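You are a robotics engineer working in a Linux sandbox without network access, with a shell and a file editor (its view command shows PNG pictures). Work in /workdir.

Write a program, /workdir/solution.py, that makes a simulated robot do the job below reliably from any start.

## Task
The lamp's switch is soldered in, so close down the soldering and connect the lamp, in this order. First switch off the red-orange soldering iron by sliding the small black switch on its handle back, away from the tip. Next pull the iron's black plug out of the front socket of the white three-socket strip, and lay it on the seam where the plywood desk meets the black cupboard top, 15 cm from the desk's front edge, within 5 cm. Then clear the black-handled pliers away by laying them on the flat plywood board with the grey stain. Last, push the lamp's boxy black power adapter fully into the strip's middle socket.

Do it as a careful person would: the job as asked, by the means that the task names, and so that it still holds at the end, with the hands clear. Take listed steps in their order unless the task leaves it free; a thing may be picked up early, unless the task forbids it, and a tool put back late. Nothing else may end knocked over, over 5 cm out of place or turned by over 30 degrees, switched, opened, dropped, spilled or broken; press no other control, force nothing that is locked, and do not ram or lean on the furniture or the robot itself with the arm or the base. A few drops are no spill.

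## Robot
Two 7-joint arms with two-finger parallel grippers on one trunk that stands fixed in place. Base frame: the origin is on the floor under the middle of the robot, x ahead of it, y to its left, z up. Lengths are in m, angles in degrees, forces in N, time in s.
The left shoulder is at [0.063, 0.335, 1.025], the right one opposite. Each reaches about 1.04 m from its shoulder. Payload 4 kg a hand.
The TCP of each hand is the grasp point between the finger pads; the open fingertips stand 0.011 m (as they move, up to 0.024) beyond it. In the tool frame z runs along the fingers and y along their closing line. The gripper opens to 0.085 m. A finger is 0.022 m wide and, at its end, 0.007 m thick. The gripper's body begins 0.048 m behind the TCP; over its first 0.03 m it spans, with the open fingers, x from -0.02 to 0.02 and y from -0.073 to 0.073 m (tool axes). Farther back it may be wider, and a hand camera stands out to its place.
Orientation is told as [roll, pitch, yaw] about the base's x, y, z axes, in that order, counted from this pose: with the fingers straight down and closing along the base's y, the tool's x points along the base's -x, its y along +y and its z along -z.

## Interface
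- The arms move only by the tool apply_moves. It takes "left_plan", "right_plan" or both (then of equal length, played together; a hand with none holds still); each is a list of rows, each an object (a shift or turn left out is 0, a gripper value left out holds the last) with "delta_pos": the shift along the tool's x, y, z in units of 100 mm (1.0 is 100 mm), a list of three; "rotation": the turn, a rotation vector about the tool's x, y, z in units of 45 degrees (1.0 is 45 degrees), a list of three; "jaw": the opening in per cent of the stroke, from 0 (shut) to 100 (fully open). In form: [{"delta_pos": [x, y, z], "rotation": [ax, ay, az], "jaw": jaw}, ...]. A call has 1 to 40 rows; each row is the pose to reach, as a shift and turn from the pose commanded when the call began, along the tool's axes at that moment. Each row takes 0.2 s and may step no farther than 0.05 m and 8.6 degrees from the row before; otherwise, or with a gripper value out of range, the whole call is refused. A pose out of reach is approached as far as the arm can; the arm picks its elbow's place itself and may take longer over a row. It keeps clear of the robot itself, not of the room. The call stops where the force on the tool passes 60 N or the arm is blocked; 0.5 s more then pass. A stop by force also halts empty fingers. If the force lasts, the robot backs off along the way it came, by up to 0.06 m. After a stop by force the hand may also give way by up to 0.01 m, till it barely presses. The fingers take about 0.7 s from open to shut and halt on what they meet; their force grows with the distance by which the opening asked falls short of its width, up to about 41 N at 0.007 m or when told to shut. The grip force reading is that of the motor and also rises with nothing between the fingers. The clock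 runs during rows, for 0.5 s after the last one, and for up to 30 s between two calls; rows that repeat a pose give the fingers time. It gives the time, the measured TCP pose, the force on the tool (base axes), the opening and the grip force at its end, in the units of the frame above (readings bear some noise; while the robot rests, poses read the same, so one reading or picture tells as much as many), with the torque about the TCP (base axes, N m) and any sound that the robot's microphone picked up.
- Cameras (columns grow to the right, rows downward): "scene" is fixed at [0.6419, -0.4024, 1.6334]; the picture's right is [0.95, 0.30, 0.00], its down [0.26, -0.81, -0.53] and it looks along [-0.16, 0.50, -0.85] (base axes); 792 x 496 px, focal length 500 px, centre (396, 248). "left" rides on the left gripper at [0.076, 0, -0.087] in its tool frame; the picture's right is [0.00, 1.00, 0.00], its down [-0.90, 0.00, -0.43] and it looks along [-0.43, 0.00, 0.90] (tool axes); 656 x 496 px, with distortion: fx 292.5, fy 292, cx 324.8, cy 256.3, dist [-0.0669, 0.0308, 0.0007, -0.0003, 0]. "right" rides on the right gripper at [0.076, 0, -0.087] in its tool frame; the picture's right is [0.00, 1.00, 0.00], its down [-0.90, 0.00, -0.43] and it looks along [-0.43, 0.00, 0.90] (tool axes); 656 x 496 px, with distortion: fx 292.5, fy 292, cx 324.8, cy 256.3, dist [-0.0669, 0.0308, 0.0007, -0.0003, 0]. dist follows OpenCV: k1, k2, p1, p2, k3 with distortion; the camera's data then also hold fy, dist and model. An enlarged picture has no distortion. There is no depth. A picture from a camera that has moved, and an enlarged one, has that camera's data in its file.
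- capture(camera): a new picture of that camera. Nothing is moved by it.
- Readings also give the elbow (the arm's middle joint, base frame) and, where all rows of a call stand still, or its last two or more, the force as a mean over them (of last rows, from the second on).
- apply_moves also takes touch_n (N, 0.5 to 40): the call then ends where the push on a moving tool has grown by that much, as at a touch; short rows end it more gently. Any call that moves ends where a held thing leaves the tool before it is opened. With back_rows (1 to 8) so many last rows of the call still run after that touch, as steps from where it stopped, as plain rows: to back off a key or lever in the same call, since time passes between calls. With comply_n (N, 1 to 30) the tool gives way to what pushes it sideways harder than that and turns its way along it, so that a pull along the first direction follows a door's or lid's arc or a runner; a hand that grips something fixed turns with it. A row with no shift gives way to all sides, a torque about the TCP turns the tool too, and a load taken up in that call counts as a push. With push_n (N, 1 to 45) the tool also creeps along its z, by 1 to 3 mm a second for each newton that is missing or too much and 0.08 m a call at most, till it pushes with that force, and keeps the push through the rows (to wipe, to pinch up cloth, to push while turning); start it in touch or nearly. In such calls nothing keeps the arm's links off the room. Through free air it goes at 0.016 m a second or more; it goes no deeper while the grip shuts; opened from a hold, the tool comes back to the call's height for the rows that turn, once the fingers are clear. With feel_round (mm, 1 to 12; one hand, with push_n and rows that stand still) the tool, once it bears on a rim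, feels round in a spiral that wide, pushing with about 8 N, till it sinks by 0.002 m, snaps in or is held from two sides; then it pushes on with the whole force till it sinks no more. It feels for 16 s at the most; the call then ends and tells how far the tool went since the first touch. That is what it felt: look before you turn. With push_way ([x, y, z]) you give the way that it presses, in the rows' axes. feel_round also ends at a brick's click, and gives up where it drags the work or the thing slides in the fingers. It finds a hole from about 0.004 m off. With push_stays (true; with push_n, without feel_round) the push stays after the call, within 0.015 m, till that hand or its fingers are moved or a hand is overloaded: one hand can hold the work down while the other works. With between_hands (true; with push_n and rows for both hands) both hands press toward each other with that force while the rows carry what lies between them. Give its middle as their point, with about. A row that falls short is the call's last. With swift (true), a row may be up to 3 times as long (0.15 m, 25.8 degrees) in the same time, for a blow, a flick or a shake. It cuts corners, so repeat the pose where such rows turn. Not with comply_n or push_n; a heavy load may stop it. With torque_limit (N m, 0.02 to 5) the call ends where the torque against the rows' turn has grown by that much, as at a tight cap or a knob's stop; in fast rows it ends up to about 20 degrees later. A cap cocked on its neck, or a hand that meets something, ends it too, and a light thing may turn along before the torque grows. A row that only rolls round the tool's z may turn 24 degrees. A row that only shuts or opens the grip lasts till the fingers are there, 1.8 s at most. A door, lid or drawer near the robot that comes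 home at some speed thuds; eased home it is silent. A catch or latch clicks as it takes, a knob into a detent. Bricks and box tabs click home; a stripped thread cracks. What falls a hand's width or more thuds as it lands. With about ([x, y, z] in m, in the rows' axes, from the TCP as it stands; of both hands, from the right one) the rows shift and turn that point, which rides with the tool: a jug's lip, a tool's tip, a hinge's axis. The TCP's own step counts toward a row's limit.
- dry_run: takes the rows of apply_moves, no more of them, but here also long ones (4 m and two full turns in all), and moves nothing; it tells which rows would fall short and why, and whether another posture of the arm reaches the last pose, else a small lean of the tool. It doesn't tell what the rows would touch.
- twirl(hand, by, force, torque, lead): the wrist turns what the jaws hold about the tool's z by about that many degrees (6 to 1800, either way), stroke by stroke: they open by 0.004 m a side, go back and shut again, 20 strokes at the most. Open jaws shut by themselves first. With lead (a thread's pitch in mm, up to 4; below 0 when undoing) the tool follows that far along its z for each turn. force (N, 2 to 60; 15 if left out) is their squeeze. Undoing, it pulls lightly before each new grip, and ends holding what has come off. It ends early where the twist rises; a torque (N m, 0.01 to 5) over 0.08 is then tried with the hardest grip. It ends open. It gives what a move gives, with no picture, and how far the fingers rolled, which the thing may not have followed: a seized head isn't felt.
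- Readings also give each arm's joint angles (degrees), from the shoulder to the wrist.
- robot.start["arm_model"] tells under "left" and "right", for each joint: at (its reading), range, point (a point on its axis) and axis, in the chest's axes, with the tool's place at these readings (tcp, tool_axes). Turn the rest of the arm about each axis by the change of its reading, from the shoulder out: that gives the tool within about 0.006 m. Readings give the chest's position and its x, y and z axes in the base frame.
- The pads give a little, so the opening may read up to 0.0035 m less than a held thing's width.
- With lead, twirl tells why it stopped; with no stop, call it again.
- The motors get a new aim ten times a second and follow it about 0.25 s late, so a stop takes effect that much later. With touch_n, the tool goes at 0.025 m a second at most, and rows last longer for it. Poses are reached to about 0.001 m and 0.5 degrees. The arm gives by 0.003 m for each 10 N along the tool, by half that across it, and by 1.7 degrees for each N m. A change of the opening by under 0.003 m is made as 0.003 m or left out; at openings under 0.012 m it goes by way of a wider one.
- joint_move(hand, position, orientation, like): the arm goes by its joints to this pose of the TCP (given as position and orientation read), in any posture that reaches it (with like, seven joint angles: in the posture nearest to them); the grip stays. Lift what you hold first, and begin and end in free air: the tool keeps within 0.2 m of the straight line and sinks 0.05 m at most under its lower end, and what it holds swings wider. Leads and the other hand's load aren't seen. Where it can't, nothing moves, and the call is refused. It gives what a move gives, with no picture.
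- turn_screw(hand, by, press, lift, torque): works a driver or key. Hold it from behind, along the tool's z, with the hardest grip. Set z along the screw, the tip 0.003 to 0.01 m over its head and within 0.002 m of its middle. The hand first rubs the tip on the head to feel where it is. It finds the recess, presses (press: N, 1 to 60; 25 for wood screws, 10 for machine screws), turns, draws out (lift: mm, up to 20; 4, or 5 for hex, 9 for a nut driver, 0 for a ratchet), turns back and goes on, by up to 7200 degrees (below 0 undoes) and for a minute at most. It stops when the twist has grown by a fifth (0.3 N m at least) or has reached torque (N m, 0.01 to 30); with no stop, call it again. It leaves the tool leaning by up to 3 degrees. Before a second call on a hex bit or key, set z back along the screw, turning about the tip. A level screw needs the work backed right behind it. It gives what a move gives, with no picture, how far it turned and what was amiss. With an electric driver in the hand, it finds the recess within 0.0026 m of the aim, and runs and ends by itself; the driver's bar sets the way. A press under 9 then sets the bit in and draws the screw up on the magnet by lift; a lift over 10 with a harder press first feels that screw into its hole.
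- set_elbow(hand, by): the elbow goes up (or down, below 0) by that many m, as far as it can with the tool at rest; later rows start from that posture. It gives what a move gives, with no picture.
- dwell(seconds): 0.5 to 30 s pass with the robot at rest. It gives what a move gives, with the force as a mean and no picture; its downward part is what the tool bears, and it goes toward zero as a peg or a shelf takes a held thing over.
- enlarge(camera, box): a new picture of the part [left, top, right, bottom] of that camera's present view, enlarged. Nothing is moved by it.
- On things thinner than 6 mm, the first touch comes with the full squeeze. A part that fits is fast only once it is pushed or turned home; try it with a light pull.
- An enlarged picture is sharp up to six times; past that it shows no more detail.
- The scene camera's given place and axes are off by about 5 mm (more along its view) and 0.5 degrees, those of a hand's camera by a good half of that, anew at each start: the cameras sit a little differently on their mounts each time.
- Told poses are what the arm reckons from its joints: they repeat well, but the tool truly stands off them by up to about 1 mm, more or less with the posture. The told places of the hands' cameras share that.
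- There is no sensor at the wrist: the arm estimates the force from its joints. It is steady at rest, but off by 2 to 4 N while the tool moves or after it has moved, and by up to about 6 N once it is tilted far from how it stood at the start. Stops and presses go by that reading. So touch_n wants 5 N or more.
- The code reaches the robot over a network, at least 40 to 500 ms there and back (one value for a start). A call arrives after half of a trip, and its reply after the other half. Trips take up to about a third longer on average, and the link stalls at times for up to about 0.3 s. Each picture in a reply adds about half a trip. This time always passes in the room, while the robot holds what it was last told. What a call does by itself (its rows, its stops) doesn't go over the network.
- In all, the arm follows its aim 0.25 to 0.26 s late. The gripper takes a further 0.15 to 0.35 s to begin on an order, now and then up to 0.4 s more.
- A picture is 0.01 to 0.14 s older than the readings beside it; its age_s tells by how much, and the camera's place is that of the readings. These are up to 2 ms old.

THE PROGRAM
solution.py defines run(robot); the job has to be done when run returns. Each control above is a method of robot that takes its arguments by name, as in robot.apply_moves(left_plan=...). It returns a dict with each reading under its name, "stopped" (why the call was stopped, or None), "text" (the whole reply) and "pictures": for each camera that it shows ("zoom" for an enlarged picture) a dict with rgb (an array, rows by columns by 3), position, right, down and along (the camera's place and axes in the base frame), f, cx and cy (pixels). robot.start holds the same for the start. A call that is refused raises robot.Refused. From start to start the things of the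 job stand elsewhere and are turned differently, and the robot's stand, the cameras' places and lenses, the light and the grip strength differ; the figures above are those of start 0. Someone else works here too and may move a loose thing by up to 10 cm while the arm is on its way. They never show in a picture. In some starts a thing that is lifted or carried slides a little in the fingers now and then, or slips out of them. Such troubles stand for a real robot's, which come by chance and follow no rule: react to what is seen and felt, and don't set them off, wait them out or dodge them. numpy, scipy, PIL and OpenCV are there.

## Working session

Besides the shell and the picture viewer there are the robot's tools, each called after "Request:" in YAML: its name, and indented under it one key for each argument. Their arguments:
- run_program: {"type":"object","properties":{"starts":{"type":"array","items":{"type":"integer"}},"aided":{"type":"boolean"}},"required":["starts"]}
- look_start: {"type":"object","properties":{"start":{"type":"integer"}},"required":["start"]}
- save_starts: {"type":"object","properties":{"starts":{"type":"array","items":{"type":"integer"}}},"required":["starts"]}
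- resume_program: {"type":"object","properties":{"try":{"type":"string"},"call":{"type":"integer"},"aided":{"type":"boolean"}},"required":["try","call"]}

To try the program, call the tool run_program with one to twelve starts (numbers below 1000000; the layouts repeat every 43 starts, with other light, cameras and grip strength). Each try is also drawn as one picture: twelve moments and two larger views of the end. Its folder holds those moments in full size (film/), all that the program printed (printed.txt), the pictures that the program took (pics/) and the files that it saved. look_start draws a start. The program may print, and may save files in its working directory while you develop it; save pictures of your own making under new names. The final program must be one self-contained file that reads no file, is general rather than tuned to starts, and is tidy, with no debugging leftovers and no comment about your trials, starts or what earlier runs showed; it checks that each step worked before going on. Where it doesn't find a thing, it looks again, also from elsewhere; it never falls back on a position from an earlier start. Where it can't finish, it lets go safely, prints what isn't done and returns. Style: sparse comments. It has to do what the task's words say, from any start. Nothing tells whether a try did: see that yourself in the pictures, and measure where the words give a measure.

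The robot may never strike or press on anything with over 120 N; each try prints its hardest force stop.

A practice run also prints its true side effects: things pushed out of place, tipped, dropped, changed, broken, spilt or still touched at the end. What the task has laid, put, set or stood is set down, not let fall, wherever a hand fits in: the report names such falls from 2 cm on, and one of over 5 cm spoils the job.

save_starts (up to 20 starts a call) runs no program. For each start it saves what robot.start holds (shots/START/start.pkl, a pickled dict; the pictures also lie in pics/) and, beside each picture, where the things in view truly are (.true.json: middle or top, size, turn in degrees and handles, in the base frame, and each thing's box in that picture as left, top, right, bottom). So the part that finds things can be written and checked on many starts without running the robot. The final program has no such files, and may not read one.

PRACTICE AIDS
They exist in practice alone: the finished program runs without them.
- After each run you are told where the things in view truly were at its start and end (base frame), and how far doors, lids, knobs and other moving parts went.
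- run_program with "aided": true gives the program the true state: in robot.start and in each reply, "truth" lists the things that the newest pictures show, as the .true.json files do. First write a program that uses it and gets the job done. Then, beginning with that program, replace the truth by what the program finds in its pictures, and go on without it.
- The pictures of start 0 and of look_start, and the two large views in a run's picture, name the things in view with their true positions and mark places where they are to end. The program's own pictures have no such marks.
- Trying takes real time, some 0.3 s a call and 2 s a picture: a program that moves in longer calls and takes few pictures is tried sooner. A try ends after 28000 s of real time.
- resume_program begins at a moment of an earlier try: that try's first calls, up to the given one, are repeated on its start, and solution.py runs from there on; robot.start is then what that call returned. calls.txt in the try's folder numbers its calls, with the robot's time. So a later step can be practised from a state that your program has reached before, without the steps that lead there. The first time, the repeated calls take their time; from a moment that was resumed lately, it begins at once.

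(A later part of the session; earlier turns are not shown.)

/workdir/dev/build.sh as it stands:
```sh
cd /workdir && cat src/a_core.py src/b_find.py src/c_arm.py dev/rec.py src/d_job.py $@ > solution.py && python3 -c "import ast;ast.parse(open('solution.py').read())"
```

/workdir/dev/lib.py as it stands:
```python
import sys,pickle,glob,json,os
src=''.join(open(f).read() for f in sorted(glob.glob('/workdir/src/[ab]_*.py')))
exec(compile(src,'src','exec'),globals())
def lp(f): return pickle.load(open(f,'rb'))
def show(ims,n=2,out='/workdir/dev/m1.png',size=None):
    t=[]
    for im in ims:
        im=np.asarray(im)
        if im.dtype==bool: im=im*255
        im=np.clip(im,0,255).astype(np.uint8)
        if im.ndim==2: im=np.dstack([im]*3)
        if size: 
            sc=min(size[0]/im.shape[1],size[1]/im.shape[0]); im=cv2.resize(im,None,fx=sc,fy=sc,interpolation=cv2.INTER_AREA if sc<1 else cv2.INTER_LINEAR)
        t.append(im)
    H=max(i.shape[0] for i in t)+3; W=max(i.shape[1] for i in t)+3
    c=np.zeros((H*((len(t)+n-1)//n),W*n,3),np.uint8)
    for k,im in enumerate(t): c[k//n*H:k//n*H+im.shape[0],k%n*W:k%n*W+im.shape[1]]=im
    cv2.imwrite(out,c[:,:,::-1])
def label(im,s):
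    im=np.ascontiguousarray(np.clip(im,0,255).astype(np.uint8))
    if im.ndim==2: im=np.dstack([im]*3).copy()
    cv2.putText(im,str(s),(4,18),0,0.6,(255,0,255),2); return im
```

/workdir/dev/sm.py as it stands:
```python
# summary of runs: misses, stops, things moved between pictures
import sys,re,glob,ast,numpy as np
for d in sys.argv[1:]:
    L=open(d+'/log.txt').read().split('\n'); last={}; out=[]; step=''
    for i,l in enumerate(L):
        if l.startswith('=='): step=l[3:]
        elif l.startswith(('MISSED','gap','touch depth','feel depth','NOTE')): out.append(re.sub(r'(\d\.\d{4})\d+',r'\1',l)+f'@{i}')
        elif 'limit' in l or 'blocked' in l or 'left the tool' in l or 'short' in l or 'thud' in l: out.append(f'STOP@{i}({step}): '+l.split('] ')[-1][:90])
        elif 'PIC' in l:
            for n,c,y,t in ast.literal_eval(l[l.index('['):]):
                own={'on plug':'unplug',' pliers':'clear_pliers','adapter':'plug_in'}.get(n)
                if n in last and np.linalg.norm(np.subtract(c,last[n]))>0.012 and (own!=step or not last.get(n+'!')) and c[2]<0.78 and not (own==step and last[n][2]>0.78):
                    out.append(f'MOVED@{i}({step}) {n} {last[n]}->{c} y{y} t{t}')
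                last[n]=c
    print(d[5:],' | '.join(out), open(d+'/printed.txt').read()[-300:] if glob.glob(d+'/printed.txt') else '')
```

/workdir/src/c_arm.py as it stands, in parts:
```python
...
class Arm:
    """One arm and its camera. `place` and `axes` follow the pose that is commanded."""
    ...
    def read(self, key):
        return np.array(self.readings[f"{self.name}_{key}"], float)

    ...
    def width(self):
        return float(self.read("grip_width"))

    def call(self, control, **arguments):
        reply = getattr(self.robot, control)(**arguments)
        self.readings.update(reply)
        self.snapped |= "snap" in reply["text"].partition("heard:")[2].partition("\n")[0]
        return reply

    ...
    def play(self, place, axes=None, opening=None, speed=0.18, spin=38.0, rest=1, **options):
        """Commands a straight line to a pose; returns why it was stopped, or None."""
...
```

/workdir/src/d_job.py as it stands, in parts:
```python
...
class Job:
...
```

```bash
cd /workdir && python3 dev/sm.py runs/019_*; sed -n '/== unplug/,$p' runs/019_start12/log.txt | cut -c1-290 | head -48
```

```text
019_start10 touch depth 0.0072@121 | feel depth 0.0143@124 | gap -0.0011 True@149 
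019_start12 MISSED the right hand didn't get to its place@38 | STOP@94(unplug): stopped in row 7 (left hand): the held thing left the tool; the commanded pose is now the  | MISSED it slipped out of the fingers@95 | MOVED@120(unplug) adapter [0.463, 0.326, 0.77]->[0.456, 0.316, 0.77] y-108.0 t90 | MISSED the iron's plug can't be made out@131 | STOP@135(unplug): hardest press of base, trunk or arm so far: 66 N ~ stops so far: 1 ~ stopped in row 3 (lef | MISSED the grip missed@146 | MOVED@154(unplug) on plug [0.536, 0.295, 0.77]->[0.551, 0.293, 0.77] y-163.0 t57 | MISSED the grip missed@164 Stopped, as the grip missed. Not done: pulling its plug and laying it on the seam; laying the pliers on the board; plugging the lamp's adapter into the middle socket.

019_start3 touch depth 0.0004@124 | feel depth 0.0133@127 | STOP@151(plug_in): stops so far: 1 ~ stopped in row 2 (left hand): the arm was blocked; the commanded pose is | gap 0.0011 False@152 
019_start8 touch depth 0.0069@122 | feel depth 0.0147@125 | gap -0.0002 True@149 
== unplug
    apply_moves left [0.5438, 0.3595, 0.9677] [0.1, 7.8, 179.9] F [0.3, -0.9, -0.3] w 0.085 j [24, 26, 40, 95, -21, 59, 23] el [0.23, 0.26, 1.4] 
    PIC v015_unplug_leftz [('on plug', [0.605, 0.36, 0.783], 180.0, 0), (' pliers', [0.523, -0.199, 0.756], -90.0, 0), (' offcut', [0.68, 0.12, 0.759], -90.0, 0), ('adapter', [0.466, 0.325, 0.77], -58.0, 90), ('ng iron', [0.418, 0.06, 0.766], -95.0, 1)]
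    apply_moves left [0.5994, 0.3536, 0.8627] [0.0, 34.8, -138.3] F [-0.6, -1.2, 1.0] w 0.0698 j [50, 45, 57, 112, -34, 17, -21] el [0.26, 0.1, 1.32] 
    apply_moves left [0.599, 0.3537, 0.8052] [0.0, 34.8, -138.3] F [-0.7, -1.9, 1.5] w 0.0698 j [44, 50, 47, 114, -38, 8, -20] el [0.3, 0.11, 1.29] 
    apply_moves left [0.5985, 0.354, 0.8056] [-0.2, 34.9, -138.2] F [-1.9, 0.7, 4.6] w 0.0534 j [44, 50, 47, 113, -38, 9, -21] el [0.3, 0.11, 1.29] 
    apply_moves left [0.5986, 0.354, 0.8056] [-0.2, 34.9, -138.3] F [-0.1, 1.1, -1.3] w 0.0534 j [44, 50, 47, 113, -38, 9, -21] el [0.3, 0.11, 1.29] 
    apply_moves left [0.5987, 0.354, 0.8057] [-0.4, 34.7, -138.4] F [0.6, 1.1, -6.5] w 0.0534 j [44, 50, 48, 113, -38, 9, -21] el [0.3, 0.11, 1.29] 
    apply_moves left [0.5988, 0.3541, 0.8057] [-0.5, 34.5, -138.4] F [2.9, 1.4, -12.5] w 0.0534 j [44, 50, 48, 113, -38, 9, -21] el [0.3, 0.11, 1.29] 
    apply_moves left [0.5986, 0.354, 0.8074] [-0.7, 34.2, -138.5] F [1.6, 0.2, -15.4] w 0.0534 j [44, 50, 48, 113, -37, 10, -21] el [0.3, 0.11, 1.29] 
    apply_moves left [0.5995, 0.354, 0.8192] [-0.5, 34.4, -138.4] F [-4.3, -0.4, -2.5] w 0.0534 j [45, 49, 50, 113, -37, 12, -21] el [0.29, 0.11, 1.3] heard: pop
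    apply_moves left [0.5987, 0.3533, 0.8296] [0.0, 34.8, -138.2] F [0.1, -0.8, -0.5] w 0.0534 j [46, 48, 51, 113, -36, 12, -21] el [0.28, 0.11, 1.3] 
    apply_moves left [0.5378, 0.286, 0.8297] [0.1, 34.9, -138.1] F [-0.4, 0.5, 0.2] w 0.0281 j [63, 49, 58, 120, -38, 14, -29] el [0.21, 0.05, 1.3] stopped in row 7 (left hand): the held thing left the tool; the commanded pose is now the measured one
MISSED it slipped out of the fingers
    apply_moves right [0.4355, -0.2989, 1.1309] [0.3, 11.5, 179.9] F [-0.7, 0.7, -2.6] w 0.085 j [-7, 1, -13, 92, 2, 76, -6] el [0.06, -0.34, 1.45] 
    apply_moves right [0.4356, -0.2989, 1.1306] [0.3, 11.4, 179.9] F [-0.7, 0.7, -2.3] w 0.085 j [-7, 1, -13, 92, 2, 76, -6] el [0.06, -0.34, 1.45] 
    apply_moves right [0.4399, -0.3005, 1.1001] [0.2, 11.9, 179.8] F [-0.7, -0.2, -1.0] w 0.085 j [-7, 1, -13, 97, 2, 70, -6] el [0.07, -0.34, 1.44] 
    apply_moves left [0.5286, 0.2784, 0.8562] [0.2, 34.9, -138.1] F [0.1, -1.4, -0.9] w 0.0 j [69, 47, 64, 120, -35, 19, -31] el [0.18, 0.04, 1.31] 
    apply_moves left [0.5288, 0.2786, 0.9562] [0.2, 34.8, -138.1] F [-0.2, -0.3, 1.0] w 0.0 j [78, 41, 81, 114, -25, 35, -33] el [0.13, 0.06, 1.34] 
    apply_moves left [0.4397, 0.2999, 1.0999] [-0.3, 12.0, 179.9] F [0.8, -0.7, -0.2] w 0.085 j [105, 4, 107, 99, -4, 70, 3] el [0.06, 0.29, 1.44] 
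    apply_moves left [0.5152, 0.3231, 0.9438] [-0.1, 7.9, -179.9] F [0.7, -1.8, -0.7] w 0.085 j [139, -30, 122, 103, 33, 56, -29] el [0.22, 0.46, 1.39] 
    PIC v016_unplug_leftz [('on plug', [0.527, 0.314, 0.772], 166.0, 48), (' pliers', [0.523, -0.199, 0.756], -90.0, 0), (' offcut', [0.68, 0.12, 0.759], -90.0, 0), ('adapter', [0.463, 0.326, 0.77], -53.0, 90), ('ng iron', [0.418, 0.06, 0.766], -95.0, 1)]
    apply_moves left [0.5004, 0.3051, 0.9291] [-0.2, 7.9, -180.0] F [1.4, -0.7, 0.7] w 0.085 j [141, -30, 122, 107, 34, 53, -33] el [0.23, 0.45, 1.39] 
    PIC v017_unplug_leftz [('on plug', [0.527, 0.314, 0.772], 166.0, 48), (' pliers', [0.523, -0.199, 0.756], -90.0, 0), (' offcut', [0.68, 0.12, 0.759], -90.0, 0), ('adapter', [0.463, 0.326, 0.77], -53.0, 90), ('ng iron', [0.418, 0.06, 0.766], -95.0, 1)]
    apply_moves left [0.4624, 0.3147, 0.9564] [-0.2, 8.0, -180.0] F [1.5, -1.4, -1.0] w 0.085 j [131, -23, 115, 111, 28, 54, -28] el [0.17, 0.44, 1.42] 
    PIC v018_unplug_leftz [('on plug', [0.527, 0.314, 0.772], 166.0, 48), (' pliers', [0.523, -0.199, 0.756], -90.0, 0), (' offcut', [0.68, 0.12, 0.759], -90.0, 0), ('adapter', [0.463, 0.326, 0.77], -53.0, 90), ('ng iron', [0.418, 0.06, 0.766], -95.0, 1)]
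    apply_moves left [0.5159, 0.3119, 0.8639] [-0.2, 35.1, -157.2] F [-0.7, -0.9, 1.3] w 0.0706 j [175, -27, 158, 132, 104, 30, -134] el [0.25, 0.33, 1.4] 
    apply_moves left [0.5152, 0.3126, 0.8061] [-0.2, 35.2, -157.2] F [-0.7, -1.3, 3.9] w 0.0706 j [161, -45, 135, 135, 116, 54, -142] el [0.34, 0.41, 1.32] 
    apply_moves left [0.516, 0.3121, 0.7776] [-0.6, 35.1, -157.5] F [-0.3, 0.1, 6.4] w 0.0706 j [160, -54, 132, 135, 120, 62, -144] el [0.38, 0.43, 1.28] 
    apply_moves left [0.5158, 0.312, 0.7794] [-0.2, 35.1, -157.2] F [-0.2, -1.8, 1.5] w 0.0706 j [159, -53, 132, 135, 120, 61, -144] el [0.38, 0.43, 1.28] 
    apply_moves left [0.5161, 0.3133, 0.7818] [-0.5, 35.2, -156.9] F [-2.2, 0.3, 5.6] w 0.0449 j [159, -53, 132, 135, 119, 62, -143] el [0.38, 0.43, 1.28] 
    apply_moves left [0.5162, 0.3125, 0.7823] [-0.3, 34.8, -156.9] F [-1.5, 0.0, 0.7] w 0.0449 j [159, -53, 131, 135, 118, 61, -143] el [0.38, 0.43, 1.28] 
    apply_moves left [0.5162, 0.3124, 0.7861] [-0.3, 34.9, -156.9] F [-1.8, -0.3, -0.5] w 0.0449 j [159, -52, 131, 135, 118, 61, -142] el [0.37, 0.43, 1.29] 
    apply_moves left [0.5159, 0.3124, 0.7887] [-0.3, 34.8, -156.9] F [-0.7, -1.6, -1.5] w 0.0449 j [158, -52, 130, 135, 117, 60, -142] el [0.37, 0.43, 1.29] 
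    apply_moves left [0.5162, 0.3115, 0.7919] [-0.3, 34.9, -156.9] F [-0.8, -1.2, -0.3] w 0.0449 j [158, -51, 130, 134, 117, 60, -141] el [0.37, 0.43, 1.29] 
    apply_moves left [0.5171, 0.3118, 0.795] [-0.3, 34.9, -156.9] F [-0.2, -1.7, -0.2] w 0.0449 j [158, -50, 130, 134, 116, 60, -141] el [0.36, 0.43, 1.3] 
    apply_moves left [0.5165, 0.3128, 0.8293] [-0.3, 34.9, -156.9] F [-0.8, -0.5, -1.8] w 0.0449 j [156, -44, 128, 134, 109, 55, -135] el [0.33, 0.43, 1.33] 
    apply_moves left [0.5332, 0.2839, 0.829] [-0.3, 34.9, -156.9] F [-0.2, -0.7, -1.1] w 0.0449 j [161, -45, 128, 129, 105, 57, -133] el [0.34, 0.41, 1.32] 
    PIC v019_unplug_left [('on plug', [0.542, 0.281, 0.818], -156.0, 82), (' pliers', [0.523, -0.199, 0.756], -90.0, 0), (' offcut', [0.68, 0.12, 0.759], -90.0, 0), ('adapter', [0.456, 0.316, 0.77], -108.0, 90), ('ng iron', [0.418, 0.06, 0.766], -95.0, 1)]
    apply_moves left [0.5332, 0.2843, 0.8111] [-0.3, 34.9, -156.9] F [-1.1, -2.7, -0.8] w 0.0449 j [162, -48, 129, 130, 109, 59, -136] el [0.36, 0.41, 1.31] stopped in row 8 (left hand): TOUCH; the commanded pose now lies on the row's line, as far along as the tool got
    apply_moves left [0.5331, 0.2843, 0.811] [-0.3, 34.9, -156.9] F [-0.7, -2.8, -0.2] w 0.0573 j [162, -48, 129, 130, 109, 59, -136] el [0.36, 0.41, 1.31] 
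    apply_moves left [0.5195, 0.2792, 0.8367] [-0.3, 34.9, -157.0] F [-0.2, -1.1, 1.1] w 0.0573 j [161, -44, 125, 131, 104, 58, -134] el [0.34, 0.41, 1.33] 
    apply_moves left [0.5196, 0.2783, 0.9058] [-0.2, 35.0, -156.9] F [-1.3, -0.4, 0.1] w 0.0573 j [155, -33, 119, 127, 88, 53, -119] el [0.27, 0.41, 1.38] 
    apply_moves left [0.4861, 0.2865, 0.9563] [-0.3, 8.2, -180.0] F [1.1, -1.3, -0.1] w 0.085 j [133, -47, 89, 107, 55, 75, -58] el [0.27, 0.54, 1.32] 
    PIC v020_unplug_leftz [('on plug', [0.536, 0.295, 0.77], 147.0, 53), (' pliers', [0.523, -0.199, 0.756], -90.0, 0), (' offcut', [0.68, 0.12, 0.759], -90.0, 0), ('adapter', [0.456, 0.316, 0.77], -108.0, 90), ('ng iron', [0.418, 0.06, 0.766], -95.0, 1)]
    apply_moves left [0.4118, 0.3171, 0.9562] [-0.1, 8.2, -179.9] F [2.1, -1.5, -0.4] w 0.085 j [118, -44, 78, 120, 52, 72, -60] el [0.21, 0.58, 1.33] 
    PIC v021_unplug_leftz [('on plug', [0.536, 0.295, 0.77], 147.0, 53), (' pliers', [0.523, -0.199, 0.756], -90.0, 0), (' offcut', [0.68, 0.12, 0.759], -90.0, 0), ('adapter', [0.456, 0.316, 0.77], -108.0, 90), ('ng iron', [0.418, 0.06, 0.766], -95.0, 1)]
    apply_moves left [0.3959, 0.3429, 0.9564] [-0.2, 8.1, 179.8] F [0.7, -1.9, 0.3] w 0.085 j [112, -45, 75, 122, 51, 73, -57] el [0.18, 0.6, 1.33] 
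```

```bash
cd /workdir && ls runs/019_start12/film runs/019_start12/pics | head -40; grep -n "" runs/019_start12/calls.txt | sed -n 72,84p | cut -c1-200; python3 - <<'E'
exec(open('/workdir/dev/lib.py').read())
fs=sorted(glob.glob('runs/019_start12/v01[5-9]*'))+sorted(glob.glob('runs/019_start12/v02[0-3]*'))
show([label(lp(f)['pic']['rgb'],f[17:21]) for f in fs],3,size=(500,378))
E
```

```text
runs/019_start12/film:
00_0s.png
01_24s.png
02_44s.png
03_63s.png
04_79s.png
05_100s.png
06_125s.png
07_149s.png
08_179s.png
09_212s.png
10_250s.png
11_291s.png

runs/019_start12/pics:
000_left.json
000_left.png
000_right.json
000_right.png
000_scene.json
000_scene.png
008_right.json
008_right.png
011_right.json
011_right.png
013_left.json
013_left.png
015_left.json
015_left.png
020_zoom.json
020_zoom.png
022_zoom.json
022_zoom.png
025_zoom.json
025_zoom.png
027_zoom.json
027_zoom.png
030_zoom.json
030_zoom.png
035_zoom.json
72:72 141.3 s enlarge
73:73 144.9 s apply_moves
74:74 146.4 s apply_moves
75:75 148.1 s apply_moves
76:76 149.5 s apply_moves
77:77 153.1 s apply_moves
78:78 153.5 s enlarge
79:79 156.8 s apply_moves
80:80 157.1 s enlarge
81:81 159.8 s apply_moves
82:82 163.1 s apply_moves
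83:83 165.1 s apply_moves
84:84 166.3 s apply_moves
```

View /workdir/dev/m1.png

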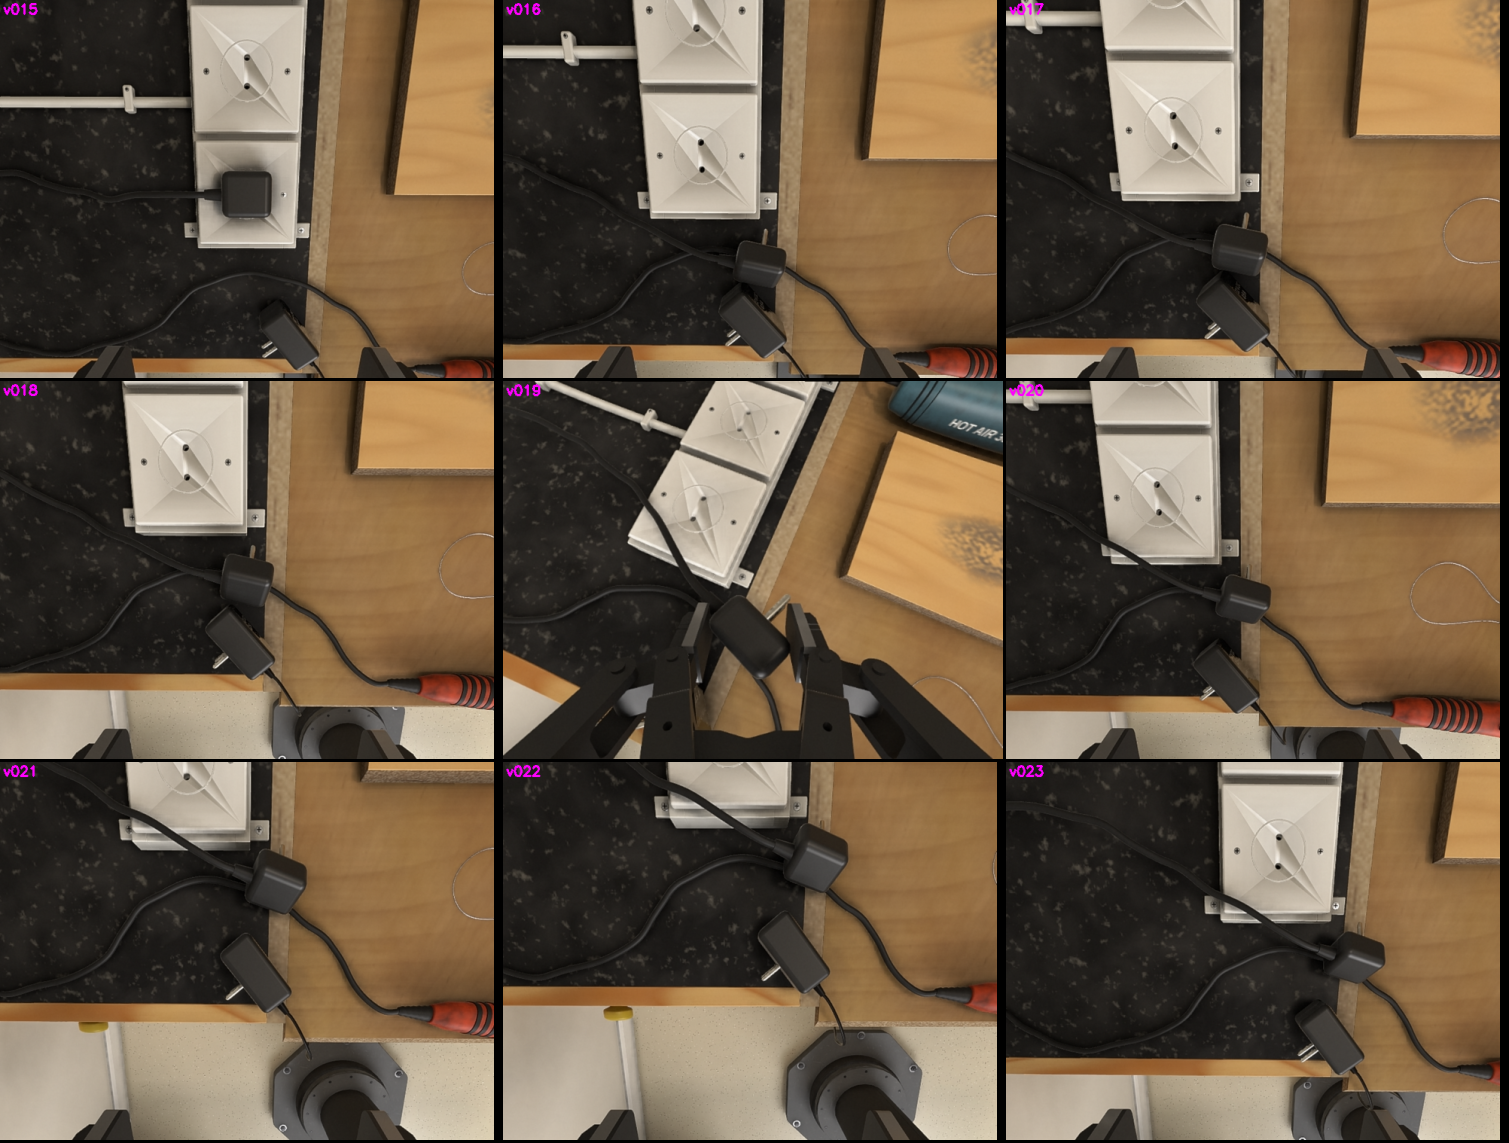

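```bash
cd /workdir && sed -n '/== unplug/,$p' runs/018_start12/log.txt | cut -c1-200 | head -18; for d in runs/018_start{1,8,9,10} runs/019_start{3,8,10}; do echo $d; sed -n '/== unplug/,/== clear/p' $d/log.txt | grep -o "w 0.0[0-9]*\|'on plug[^)]*" | tr '\n' ' ' | cut -c1-420; echo; done; sed -n 1,30p runs/019_start12/log.txt | tail -3 | cut -c1-200;  sed -n 30,40p runs/019_start12/log.txt | cut -c1-200
```

```text
== unplug
    apply_moves left [0.5428, 0.3605, 0.9665] [0.4, 8.0, -179.9] F [-0.3, -1.9, 0.6] w 0.085 j [24, 25, 41, 95, -22, 59, 24] el [0.23, 0.26, 1.4] 
    PIC v014_unplug_leftz [('on plug', [0.605, 0.36, 0.783], 180.0, 0), (' pliers', [0.523, -0.199, 0.756], -90.0, 0), (' offcut', [0.68, 0.12, 0.759], -90.0, 0), ('adapter', [0.466, 0.325, 0.77], -58
    apply_moves left [0.5986, 0.3541, 0.8625] [0.2, 35.1, -138.0] F [-1.0, -0.3, 1.2] w 0.0698 j [50, 46, 57, 112, -36, 17, -20] el [0.26, 0.1, 1.32] 
    apply_moves left [0.5992, 0.3541, 0.8048] [0.2, 35.1, -138.1] F [-0.9, -1.3, 0.8] w 0.0698 j [44, 50, 47, 114, -39, 8, -19] el [0.3, 0.11, 1.29] 
    apply_moves left [0.5988, 0.3544, 0.8053] [0.4, 34.9, -137.7] F [-1.4, 0.9, 3.6] w 0.0534 j [44, 50, 47, 114, -39, 8, -19] el [0.3, 0.11, 1.29] 
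    apply_moves left [0.5988, 0.3544, 0.8053] [0.4, 34.9, -137.8] F [0.6, 1.4, -2.2] w 0.0534 j [44, 50, 47, 114, -39, 8, -19] el [0.3, 0.11, 1.29] 
    apply_moves left [0.5989, 0.3545, 0.8053] [0.3, 34.7, -137.8] F [0.6, 1.3, -7.8] w 0.0534 j [44, 50, 47, 114, -39, 8, -19] el [0.3, 0.11, 1.29] 
    apply_moves left [0.599, 0.3544, 0.8054] [0.0, 34.7, -138.0] F [2.2, 1.4, -13.9] w 0.0534 j [44, 50, 47, 113, -39, 9, -20] el [0.3, 0.11, 1.29] 
    apply_moves left [0.5989, 0.3544, 0.807] [-0.2, 34.5, -138.1] F [1.5, 0.6, -16.0] w 0.0534 j [44, 50, 48, 113, -39, 9, -20] el [0.3, 0.11, 1.29] 
    apply_moves left [0.5993, 0.3546, 0.8187] [0.1, 34.8, -137.9] F [-3.7, 0.7, -2.3] w 0.0534 j [45, 49, 50, 113, -38, 11, -20] el [0.29, 0.11, 1.3] heard: pop
    apply_moves left [0.5993, 0.3545, 0.8292] [0.5, 35.0, -137.7] F [0.0, -0.5, -1.3] w 0.0534 j [46, 48, 51, 113, -38, 12, -20] el [0.28, 0.11, 1.3] 
    apply_moves left [0.536, 0.2788, 0.8293] [0.4, 35.0, -137.8] F [-0.1, 0.3, 0.5] w 0.0534 j [65, 49, 59, 120, -39, 15, -29] el [0.2, 0.04, 1.29] 
    PIC v015_unplug_left [('on plug', [0.543, 0.284, 0.807], 180.0, 1), (' pliers', [0.523, -0.199, 0.756], -90.0, 0), (' offcut', [0.68, 0.12, 0.759], -90.0, 0), ('adapter', [0.466, 0.325, 0.77], -58
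    apply_moves left [0.5377, 0.2793, 0.7929] [0.4, 35.1, -137.7] F [-1.8, -2.0, 1.2] w 0.0534 j [61, 52, 52, 120, -42, 9, -29] el [0.23, 0.04, 1.28] stopped in row 14 (left hand): TOUCH; the commande
    apply_moves left [0.5368, 0.2781, 0.7928] [0.4, 35.1, -137.8] F [-0.8, -1.8, -0.1] w 0.0651 j [61, 52, 52, 120, -42, 9, -29] el [0.23, 0.04, 1.28] 
    apply_moves left [0.5258, 0.2693, 0.8184] [0.4, 35.0, -137.8] F [-0.5, -1.0, -0.8] w 0.0651 j [66, 50, 58, 121, -40, 14, -30] el [0.2, 0.03, 1.29] 
    apply_moves left [0.5254, 0.2693, 0.8883] [0.5, 35.0, -137.7] F [0.2, -1.9, -0.3] w 0.0651 j [74, 46, 72, 119, -33, 25, -32] el [0.15, 0.04, 1.31] 
runs/018_start1
w 0.0852 'on plug', [0.705, 0.31, 0.783], 180.0, 0 w 0.0704 w 0.0704 w 0.0536 w 0.0536 w 0.0536 w 0.0536 w 0.054 w 0.054 w 0.054 'on plug', [0.643, 0.238, 0.804], 180.0, 2 w 0.054 w 0.0664 w 0.0664 w 0.0664 w 0.0852 'on plug', [0.642, 0.238, 0.771], 178.0, 3 

runs/018_start8
w 0.0851 'on plug', [0.655, 0.36, 0.783], 180.0, 0 w 0.07 w 0.07 w 0.0535 w 0.0535 w 0.0535 w 0.0535 w 0.0535 w 0.0535 w 0.0535 'on plug', [0.59, 0.287, 0.808], 180.0, 3 w 0.0535 w 0.0663 w 0.0663 w 0.0663 w 0.0851 'on plug', [0.589, 0.286, 0.771], 177.0, 3 

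runs/018_start9
w 0.0852 'on plug', [0.655, 0.31, 0.783], 180.0, 0 w 0.07 w 0.07 w 0.0536 w 0.0536 w 0.0536 w 0.0536 w 0.0536 w 0.0536 w 0.0536 'on plug', [0.594, 0.24, 0.808], 180.0, 2 w 0.0536 w 0.0664 w 0.0664 w 0.0664 w 0.0852 w 0.0852 'on plug', [0.594, 0.24, 0.771], 178.0, 3 

runs/018_start10
w 0.0851 'on plug', [0.705, 0.26, 0.783], -180.0, 0 w 0.07 w 0.07 w 0.0535 w 0.0535 w 0.0535 w 0.0535 w 0.0535 w 0.0535 w 0.0535 'on plug', [0.642, 0.183, 0.808], 180.0, 2 w 0.0535 w 0.0652 w 0.0652 w 0.0652 w 0.0851 'on plug', [0.642, 0.183, 0.771], 178.0, 3 

runs/019_start3
w 0.0853 'on plug', [0.705, 0.36, 0.783], 180.0, 0 w 0.0699 w 0.0699 w 0.0536 w 0.0536 w 0.0536 w 0.0536 w 0.0536 w 0.0536 w 0.0536 w 0.0536 w 0.0536 'on plug', [0.646, 0.286, 0.809], 179.0, 4 w 0.0536 w 0.0664 w 0.0664 w 0.0664 w 0.0853 'on plug', [0.646, 0.287, 0.771], 177.0, 3 

runs/019_start8
w 0.0851 'on plug', [0.655, 0.36, 0.783], 180.0, 0 w 0.07 w 0.07 w 0.0535 w 0.0535 w 0.0535 w 0.0535 w 0.0535 w 0.0535 w 0.0535 w 0.0535 'on plug', [0.59, 0.287, 0.808], 180.0, 4 w 0.0535 w 0.0653 w 0.0653 w 0.0653 w 0.0851 'on plug', [0.59, 0.287, 0.771], 177.0, 3 

runs/019_start10
w 0.0851 'on plug', [0.705, 0.26, 0.783], -180.0, 0 w 0.07 w 0.07 w 0.0535 w 0.0535 w 0.0535 w 0.0535 w 0.0535 w 0.0535 w 0.0535 'on plug', [0.642, 0.182, 0.808], 180.0, 4 w 0.0535 w 0.0652 w 0.0652 w 0.0652 w 0.0851 'on plug', [0.642, 0.181, 0.771], 178.0, 3 

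    apply_moves left [0.5324, 0.2187, 0.9724] [-0.2, 4.8, -92.0] F [1.4, 0.5, -0.3] w 0.085 j [55, 43, 72, 85, -36, 81, -70] el [0.24, 0.1, 1.33] 
    apply_moves left [0.3574, 0.0854, 0.9734] [-0.1, 7.7, 179.9] F [0.4, 0.4, -0.3] w 0.085 j [93, 17, 63, 110, -13, 56, -25] el [0.06, 0.2, 1.43] 
    PIC v009_switch_off_leftz [('on plug', [0.605, 0.36, 0.783], 180.0, 0), (' pliers', [0.523, -0.199, 0.756], -90.0, 0), (' offcut', [0.68, 0.12, 0.759], -90.0, 0), ('adapter', [0.466, 0.325, 0.77],
    PIC v009_switch_off_leftz [('on plug', [0.605, 0.36, 0.783], 180.0, 0), (' pliers', [0.523, -0.199, 0.756], -90.0, 0), (' offcut', [0.68, 0.12, 0.759], -90.0, 0), ('adapter', [0.466, 0.325, 0.77],
    apply_moves left [0.4303, 0.1669, 0.8373] [-0.4, -35.2, -96.3] F [1.1, -0.6, 1.8] w 0.0554 j [32, 44, 50, 118, -70, 75, -22] el [0.32, 0.18, 1.32] 
    apply_moves left [0.425, 0.1266, 0.7792] [-0.4, -35.1, -96.4] F [1.7, 0.0, 1.7] w 0.0554 j [34, 51, 45, 120, -80, 70, -18] el [0.34, 0.15, 1.28] 
    apply_moves left [0.4251, 0.1268, 0.7793] [-0.4, -35.1, -96.4] F [1.3, 0.0, 1.5] w 0.0308 j [34, 51, 45, 120, -80, 70, -18] el [0.34, 0.15, 1.28] 
    apply_moves right [0.3583, 0.0418, 0.9323] [0.0, 8.3, 173.7] F [0.9, -0.4, 0.2] w 0.085 j [42, 28, -20, 95, 20, 57, -77] el [0.21, -0.2, 1.4] 
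    apply_moves right [0.3584, 0.0414, 0.9326] [0.0, 8.3, 173.6] F [0.8, -0.3, 0.1] w 0.085 j [42, 28, -21, 95, 20, 57, -77] el [0.21, -0.2, 1.4] 
    PIC v010_switch_off_rightz [('on plug', [0.605, 0.36, 0.783], 180.0, 0), (' pliers', [0.523, -0.199, 0.756], -90.0, 0), (' offcut', [0.68, 0.12, 0.759], -90.0, 0), ('adapter', [0.466, 0.325, 0.77]
    apply_moves right [0.4184, 0.0363, 0.8656] [-0.1, 0.1, 175.0] F [-1.4, -1.0, 0.1] w 0.0 j [32, 40, -23, 88, 18, 56, -65] el [0.29, -0.19, 1.35] 
    apply_moves right [0.4185, 0.0363, 0.8656] [-0.1, 0.1, 175.0] F [-1.4, -0.9, 0.3] w 0.0 j [32, 40, -23, 88, 18, 56, -65] el [0.29, -0.19, 1.35] 
MISSED the right hand didn't get to its place
    apply_moves right [0.4185, 0.037, 0.8956] [-0.1, 0.1, 175.0] F [-1.3, -1.4, 0.8] w 0.0 j [32, 38, -24, 85, 16, 60, -64] el [0.28, -0.2, 1.36] 
```

```bash
cd /workdir && grep -v "^==\|^MISSED\|^gap\|^touch\|^feel" runs/019_start12/log.txt | grep -n "left the tool" | cut -c1-80; sed -n 80,95p runs/019_start12/calls.txt; sed -n 45,62p runs/019_start12/log.txt | cut -c1-190
```

```text
90:    apply_moves left [0.5378, 0.286, 0.8297] [0.1, 34.9, -138.1] F [-0.4, 0.5
80 157.1 s enlarge
81 159.8 s apply_moves
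82 163.1 s apply_moves
83 165.1 s apply_moves
84 166.3 s apply_moves
85 167.5 s apply_moves
86 168.7 s apply_moves
87 169.9 s apply_moves
88 171.2 s apply_moves
89 172.6 s apply_moves
90 174.6 s apply_moves
91 176.2 s apply_moves
92 177.5 s apply_moves
93 178.7 s apply_moves
94 180.3 s apply_moves
95 181.9 s apply_moves
    apply_moves left [0.4267, 0.1385, 0.8062] [-0.3, -35.1, -96.4] F [0.9, -2.2, -0.9] w 0.0472 j [34, 48, 46, 119, -76, 71, -20] el [0.33, 0.16, 1.3] 
    apply_moves left [0.427, 0.1382, 0.9061] [-0.3, -35.1, -96.4] F [2.1, -0.2, -1.7] w 0.0472 j [39, 35, 54, 115, -63, 76, -36] el [0.25, 0.18, 1.37] 
    apply_moves left [0.4404, 0.2994, 1.0997] [0.1, 12.2, -179.9] F [0.8, -1.3, 0.3] w 0.085 j [60, -1, 55, 98, 2, 70, -6] el [0.07, 0.34, 1.45] 
    apply_moves left [0.359, 0.089, 0.9716] [-0.2, 8.2, 179.9] F [-0.8, -1.2, 0.2] w 0.085 j [78, 12, 41, 111, -4, 54, -35] el [0.09, 0.24, 1.44] 
    PIC v011_switch_off_leftz [('on plug', [0.605, 0.36, 0.783], 180.0, 0), (' pliers', [0.523, -0.199, 0.756], -90.0, 0), (' offcut', [0.68, 0.12, 0.759], -90.0, 0), ('adapter', [0.466, 0.3
    apply_moves left [0.4288, 0.1668, 0.836] [-0.2, -35.1, -95.6] F [0.6, -0.7, 2.5] w 0.0554 j [25, 40, 39, 118, -67, 66, -25] el [0.31, 0.22, 1.35] 
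    apply_moves left [0.4243, 0.1263, 0.7784] [-0.1, -35.1, -95.7] F [2.6, 0.4, 1.7] w 0.0554 j [27, 47, 33, 120, -78, 61, -20] el [0.34, 0.2, 1.31] 
    apply_moves left [0.4245, 0.1266, 0.7788] [-0.1, -35.1, -95.7] F [2.4, 0.4, 1.7] w 0.0308 j [27, 47, 33, 120, -78, 61, -19] el [0.34, 0.2, 1.31] 
    apply_moves right [0.3526, 0.0517, 0.9278] [0.4, 7.5, 174.4] F [-1.2, 0.2, 0.9] w 0.0846 j [40, 30, -26, 93, 23, 59, -80] el [0.22, -0.2, 1.39] 
    apply_moves right [0.3529, 0.0514, 0.9283] [0.3, 7.5, 174.4] F [-1.0, 0.4, 1.6] w 0.0846 j [40, 30, -26, 93, 23, 59, -80] el [0.22, -0.2, 1.39] 
    PIC v012_switch_off_rightz [('on plug', [0.605, 0.36, 0.783], 180.0, 0), (' pliers', [0.523, -0.199, 0.756], -90.0, 0), (' offcut', [0.68, 0.12, 0.759], -90.0, 0), ('adapter', [0.466, 0.
    apply_moves right [0.4137, 0.0478, 0.8602] [0.2, -0.6, 175.0] F [-1.1, -0.5, 0.1] w 0.0 j [30, 42, -28, 86, 22, 58, -69] el [0.31, -0.19, 1.34] 
    apply_moves right [0.414, 0.0477, 0.8608] [0.1, -0.5, 175.0] F [-0.5, -0.7, 0.3] w 0.0 j [30, 42, -28, 86, 22, 58, -69] el [0.31, -0.19, 1.34] 
    apply_moves right [0.4135, 0.0473, 0.8186] [0.1, -0.5, 175.0] F [-0.4, -0.5, 0.2] w 0.0 j [31, 46, -26, 88, 23, 52, -70] el [0.32, -0.18, 1.32] 
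    apply_moves right [0.4135, 0.0473, 0.8184] [0.2, -0.5, 175.0] F [-0.3, -0.4, 0.2] w 0.0 j [31, 46, -26, 88, 23, 52, -70] el [0.32, -0.18, 1.32] 
    apply_moves right [0.4137, 0.0472, 0.811] [0.2, -0.5, 175.0] F [-0.8, -0.3, 1.9] w 0.0 j [32, 46, -26, 89, 23, 51, -70] el [0.32, -0.18, 1.32] stopped in row 10 (right hand): TOUCH; the 
    apply_moves right [0.4135, 0.0476, 0.8188] [0.1, -0.5, 175.0] F [-0.6, -1.1, 0.1] w 0.0 j [31, 46, -26, 88, 23, 52, -70] el [0.32, -0.18, 1.32] 
    apply_moves right [0.4134, 0.0475, 0.8186] [0.2, -0.5, 175.0] F [-0.3, -1.0, 0.1] w 0.0 j [31, 46, -26, 88, 23, 52, -70] el [0.32, -0.18, 1.32] 
```

```bash
cd /workdir && cat > dev/slip.py <<'E'

def run(robot):
    job = Job.__new__(Job)
    readings = dict(robot.start)
    readings['arm_model'] = {'left': {'point': [[0,0,0],[0.063,0.335,0]]}}
    arm = Arm(robot, 'left', readings)
    p = arm.place.copy()
    out = [arm.width()]
    for k in range(4):
        r = arm.call('dwell', seconds=0.7); out.append(arm.width())
    for k in range(3):
        s = arm.play(np.array([0.536, 0.2788, 0.8293]), speed=0.08); out.append((arm.width(), bool(s)))
        s = arm.play(p, speed=0.08); out.append((arm.width(), bool(s)))
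    print(out)
E
sh dev/build.sh dev/slip.py
```

```text
(no output)
```

Request:
resume_program:
  try: "019_start12"
  call: 89

```text
start 12: the program ran to its end; ended at 193 s after 10 calls; force stops 0; side effects: soldering iron plug tipped; picture: runs/020_start12/film.png
truly, at the start (base frame, m): soldering iron switch middle [0.418, 0.046, 0.784], slid to 0.007 (shut 0.0, open 0.007); soldering iron plug middle [0.605, 0.36, 0.783], turned 180.0 degrees; flat-nose pliers middle [0.523, -0.199, 0.756], turned -90.0 degrees; plywood offcut middle [0.68, 0.12, 0.759], turned -90.0 degrees; lamp power adapter middle [0.466, 0.325, 0.77], turned -58.0 degrees; socket middle [0.695, 0.36, 0.776], turned 180.0 degrees; wired switch rocker middle [0.392, -0.129, 0.765], turned to -8.0 degrees (shut -8.0, open 8.0); wired rocker switch middle [0.398, -0.122, 0.759], turned -36.0 degrees; switch wire middle [0.435, -0.094, 0.755]; lamp return wire middle [0.433, -0.089, 0.754]; threaded heat-shrink sleeve middle [0.459, -0.09, 0.757], turned -147.0 degrees; threaded heat-shrink sleeve middle [0.455, -0.086, 0.753], turned -164.0 degrees; lamp lead fork middle [0.477, -0.071, 0.756], turned -131.0 degrees; supply return wire middle [0.381, -0.107, 0.737]; soldering iron middle [0.42, 0.061, 0.766], turned -96.0 degrees; soldering iron cord middle [0.526, 0.486, 0.757]
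truly, at the end (base frame, m): soldering iron switch middle [0.418, 0.053, 0.784], slid to -0.0 (shut 0.0, open 0.007); soldering iron plug middle [0.521, 0.299, 0.773], turned 165.0 degrees; flat-nose pliers middle [0.523, -0.199, 0.756], turned -90.0 degrees; plywood offcut middle [0.68, 0.12, 0.759], turned -90.0 degrees; lamp power adapter middle [0.465, 0.326, 0.77], turned -55.0 degrees; socket middle [0.695, 0.36, 0.776], turned 180.0 degrees; soldering iron cord middle [0.517, 0.458, 0.756]; heat gun plug middle [0.785, 0.36, 0.783], turned 180.0 degrees; pine drawer middle [0.598, 0.51, 0.619], slid to 0.0 (shut 0.0, open 0.36); heat gun middle [0.8, 0.132, 0.772], turned -90.0 degrees; heat gun cord middle [0.829, 0.509, 0.757]; heat gun switch middle [0.8, 0.135, 0.797], slid to 0.0 (shut 0.0, open 0.009); solder wire middle [0.51, 0.066, 0.751]; soldering iron middle [0.418, 0.06, 0.766], turned -95.0 degrees; pliers handle middle [0.518, -0.26, 0.755], turned to 41.0 degrees (shut 0.0, open 44.0); solder spool middle [0.524, 0.007, 0.763], turned -20.0 degrees
truly, parts that move: soldering iron switch slides from 0 (shut) to 7 (open) mm: 7 at the start, -0 to 7 on the way, -0 at the end; wired switch rocker turns from -8 (shut) to 8 (open) degrees: -8 at the start, -8 to -8 on the way, -8 at the end; pliers handle turns from 0 (shut) to 44 (open) degrees: 41 at the start, 41 to 41 on the way, 41 at the end; spare switch rocker turns from -8 (shut) to 8 (open) degrees: -8 at the start, -8 to -8 on the way, -8 at the end; heat gun switch slides from 0 (shut) to 9 (open) mm: 0 at the start, 0 to 0 on the way, 0 at the end; pine drawer slides from 0 (shut) to 360 (open) mm: 0 at the start, 0 to 0 on the way, 0 at the end
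[0.0534, 0.0534, 0.0534, 0.0534, 0.0534, (0.0, True), (0.0, False), (0.0, False), (0.0, False), (0.0, False), (0.0, False)]
```

```bash
cd /workdir && cat > dev/slip.py <<'E'

def run(robot):
    readings = dict(robot.start)
    readings['arm_model'] = {'left': {'point': [[0,0,0],[0.063,0.335,0]]}}
    arm = Arm(robot, 'left', readings)
    p = arm.place.copy()
    out = [arm.width()]
    for k in range(1, 13):
        s = arm.play(p + [0, 0.01 * k, 0], speed=0.08); out.append((k, arm.width(), bool(s)))
        if s: break
    print(out)
E
sh dev/build.sh dev/slip.py
```

```text
(no output)
```

Request:
resume_program:
  try: "019_start12"
  call: 89

```text
start 12: the program ran to its end; ended at 188 s after 12 calls; force stops 0; side effects: soldering iron plug is still touched; picture: runs/021_start12/film.png
truly, at the start (base frame, m): soldering iron switch middle [0.418, 0.046, 0.784], slid to 0.007 (shut 0.0, open 0.007); soldering iron plug middle [0.605, 0.36, 0.783], turned 180.0 degrees; flat-nose pliers middle [0.523, -0.199, 0.756], turned -90.0 degrees; plywood offcut middle [0.68, 0.12, 0.759], turned -90.0 degrees; lamp power adapter middle [0.466, 0.325, 0.77], turned -58.0 degrees; socket middle [0.695, 0.36, 0.776], turned 180.0 degrees; wired switch rocker middle [0.392, -0.129, 0.765], turned to -8.0 degrees (shut -8.0, open 8.0); wired rocker switch middle [0.398, -0.122, 0.759], turned -36.0 degrees; switch wire middle [0.435, -0.094, 0.755]; lamp return wire middle [0.433, -0.089, 0.754]; threaded heat-shrink sleeve middle [0.459, -0.09, 0.757], turned -147.0 degrees; threaded heat-shrink sleeve middle [0.455, -0.086, 0.753], turned -164.0 degrees; lamp lead fork middle [0.477, -0.071, 0.756], turned -131.0 degrees; supply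 return wire middle [0.381, -0.107, 0.737]; soldering iron middle [0.42, 0.061, 0.766], turned -96.0 degrees; soldering iron cord middle [0.526, 0.486, 0.757]
truly, at the end (base frame, m): soldering iron switch middle [0.418, 0.053, 0.784], slid to -0.0 (shut 0.0, open 0.007); soldering iron plug middle [0.604, 0.478, 0.803], turned 179.0 degrees; flat-nose pliers middle [0.523, -0.199, 0.756], turned -90.0 degrees; plywood offcut middle [0.68, 0.12, 0.759], turned -90.0 degrees; lamp power adapter middle [0.466, 0.325, 0.77], turned -58.0 degrees; socket middle [0.695, 0.36, 0.776], turned 180.0 degrees; soldering iron cord middle [0.518, 0.526, 0.758]; pine drawer middle [0.598, 0.51, 0.619], slid to 0.0 (shut 0.0, open 0.36); heat gun plug middle [0.785, 0.36, 0.783], turned 180.0 degrees; heat gun cord middle [0.829, 0.509, 0.757]; pliers handle middle [0.518, -0.26, 0.755], turned to 41.0 degrees (shut 0.0, open 44.0); wooden stick middle [0.46, -0.39, 0.752], turned -76.0 degrees; spare switch rocker middle [0.547, -0.404, 0.762], turned to -8.0 degrees (shut -8.0, open 8.0); spare rocker switch middle [0.556, -0.4, 0.76], turned -65.0 degrees; wired switch rocker middle [0.392, -0.129, 0.765], turned to -8.0 degrees (shut -8.0, open 8.0); heat gun middle [0.8, 0.132, 0.772], turned -90.0 degrees
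truly, parts that move: soldering iron switch slides from 0 (shut) to 7 (open) mm: 7 at the start, -0 to 7 on the way, -0 at the end; wired switch rocker turns from -8 (shut) to 8 (open) degrees: -8 at the start, -8 to -8 on the way, -8 at the end; pine drawer slides from 0 (shut) to 360 (open) mm: 0 at the start, 0 to 0 on the way, 0 at the end; heat gun switch slides from 0 (shut) to 9 (open) mm: 0 at the start, 0 to 0 on the way, 0 at the end; pliers handle turns from 0 (shut) to 44 (open) degrees: 41 at the start, 41 to 41 on the way, 41 at the end; spare switch rocker turns from -8 (shut) to 8 (open) degrees: -8 at the start, -8 to -8 on the way, -8 at the end
[0.0534, (1, 0.0534, False), (2, 0.0534, False), (3, 0.0534, False), (4, 0.0534, False), (5, 0.0538, False), (6, 0.0538, False), (7, 0.0538, False), (8, 0.0538, False), (9, 0.0538, False), (10, 0.0538, False), (11, 0.0538, False), (12, 0.0538, False)]
```

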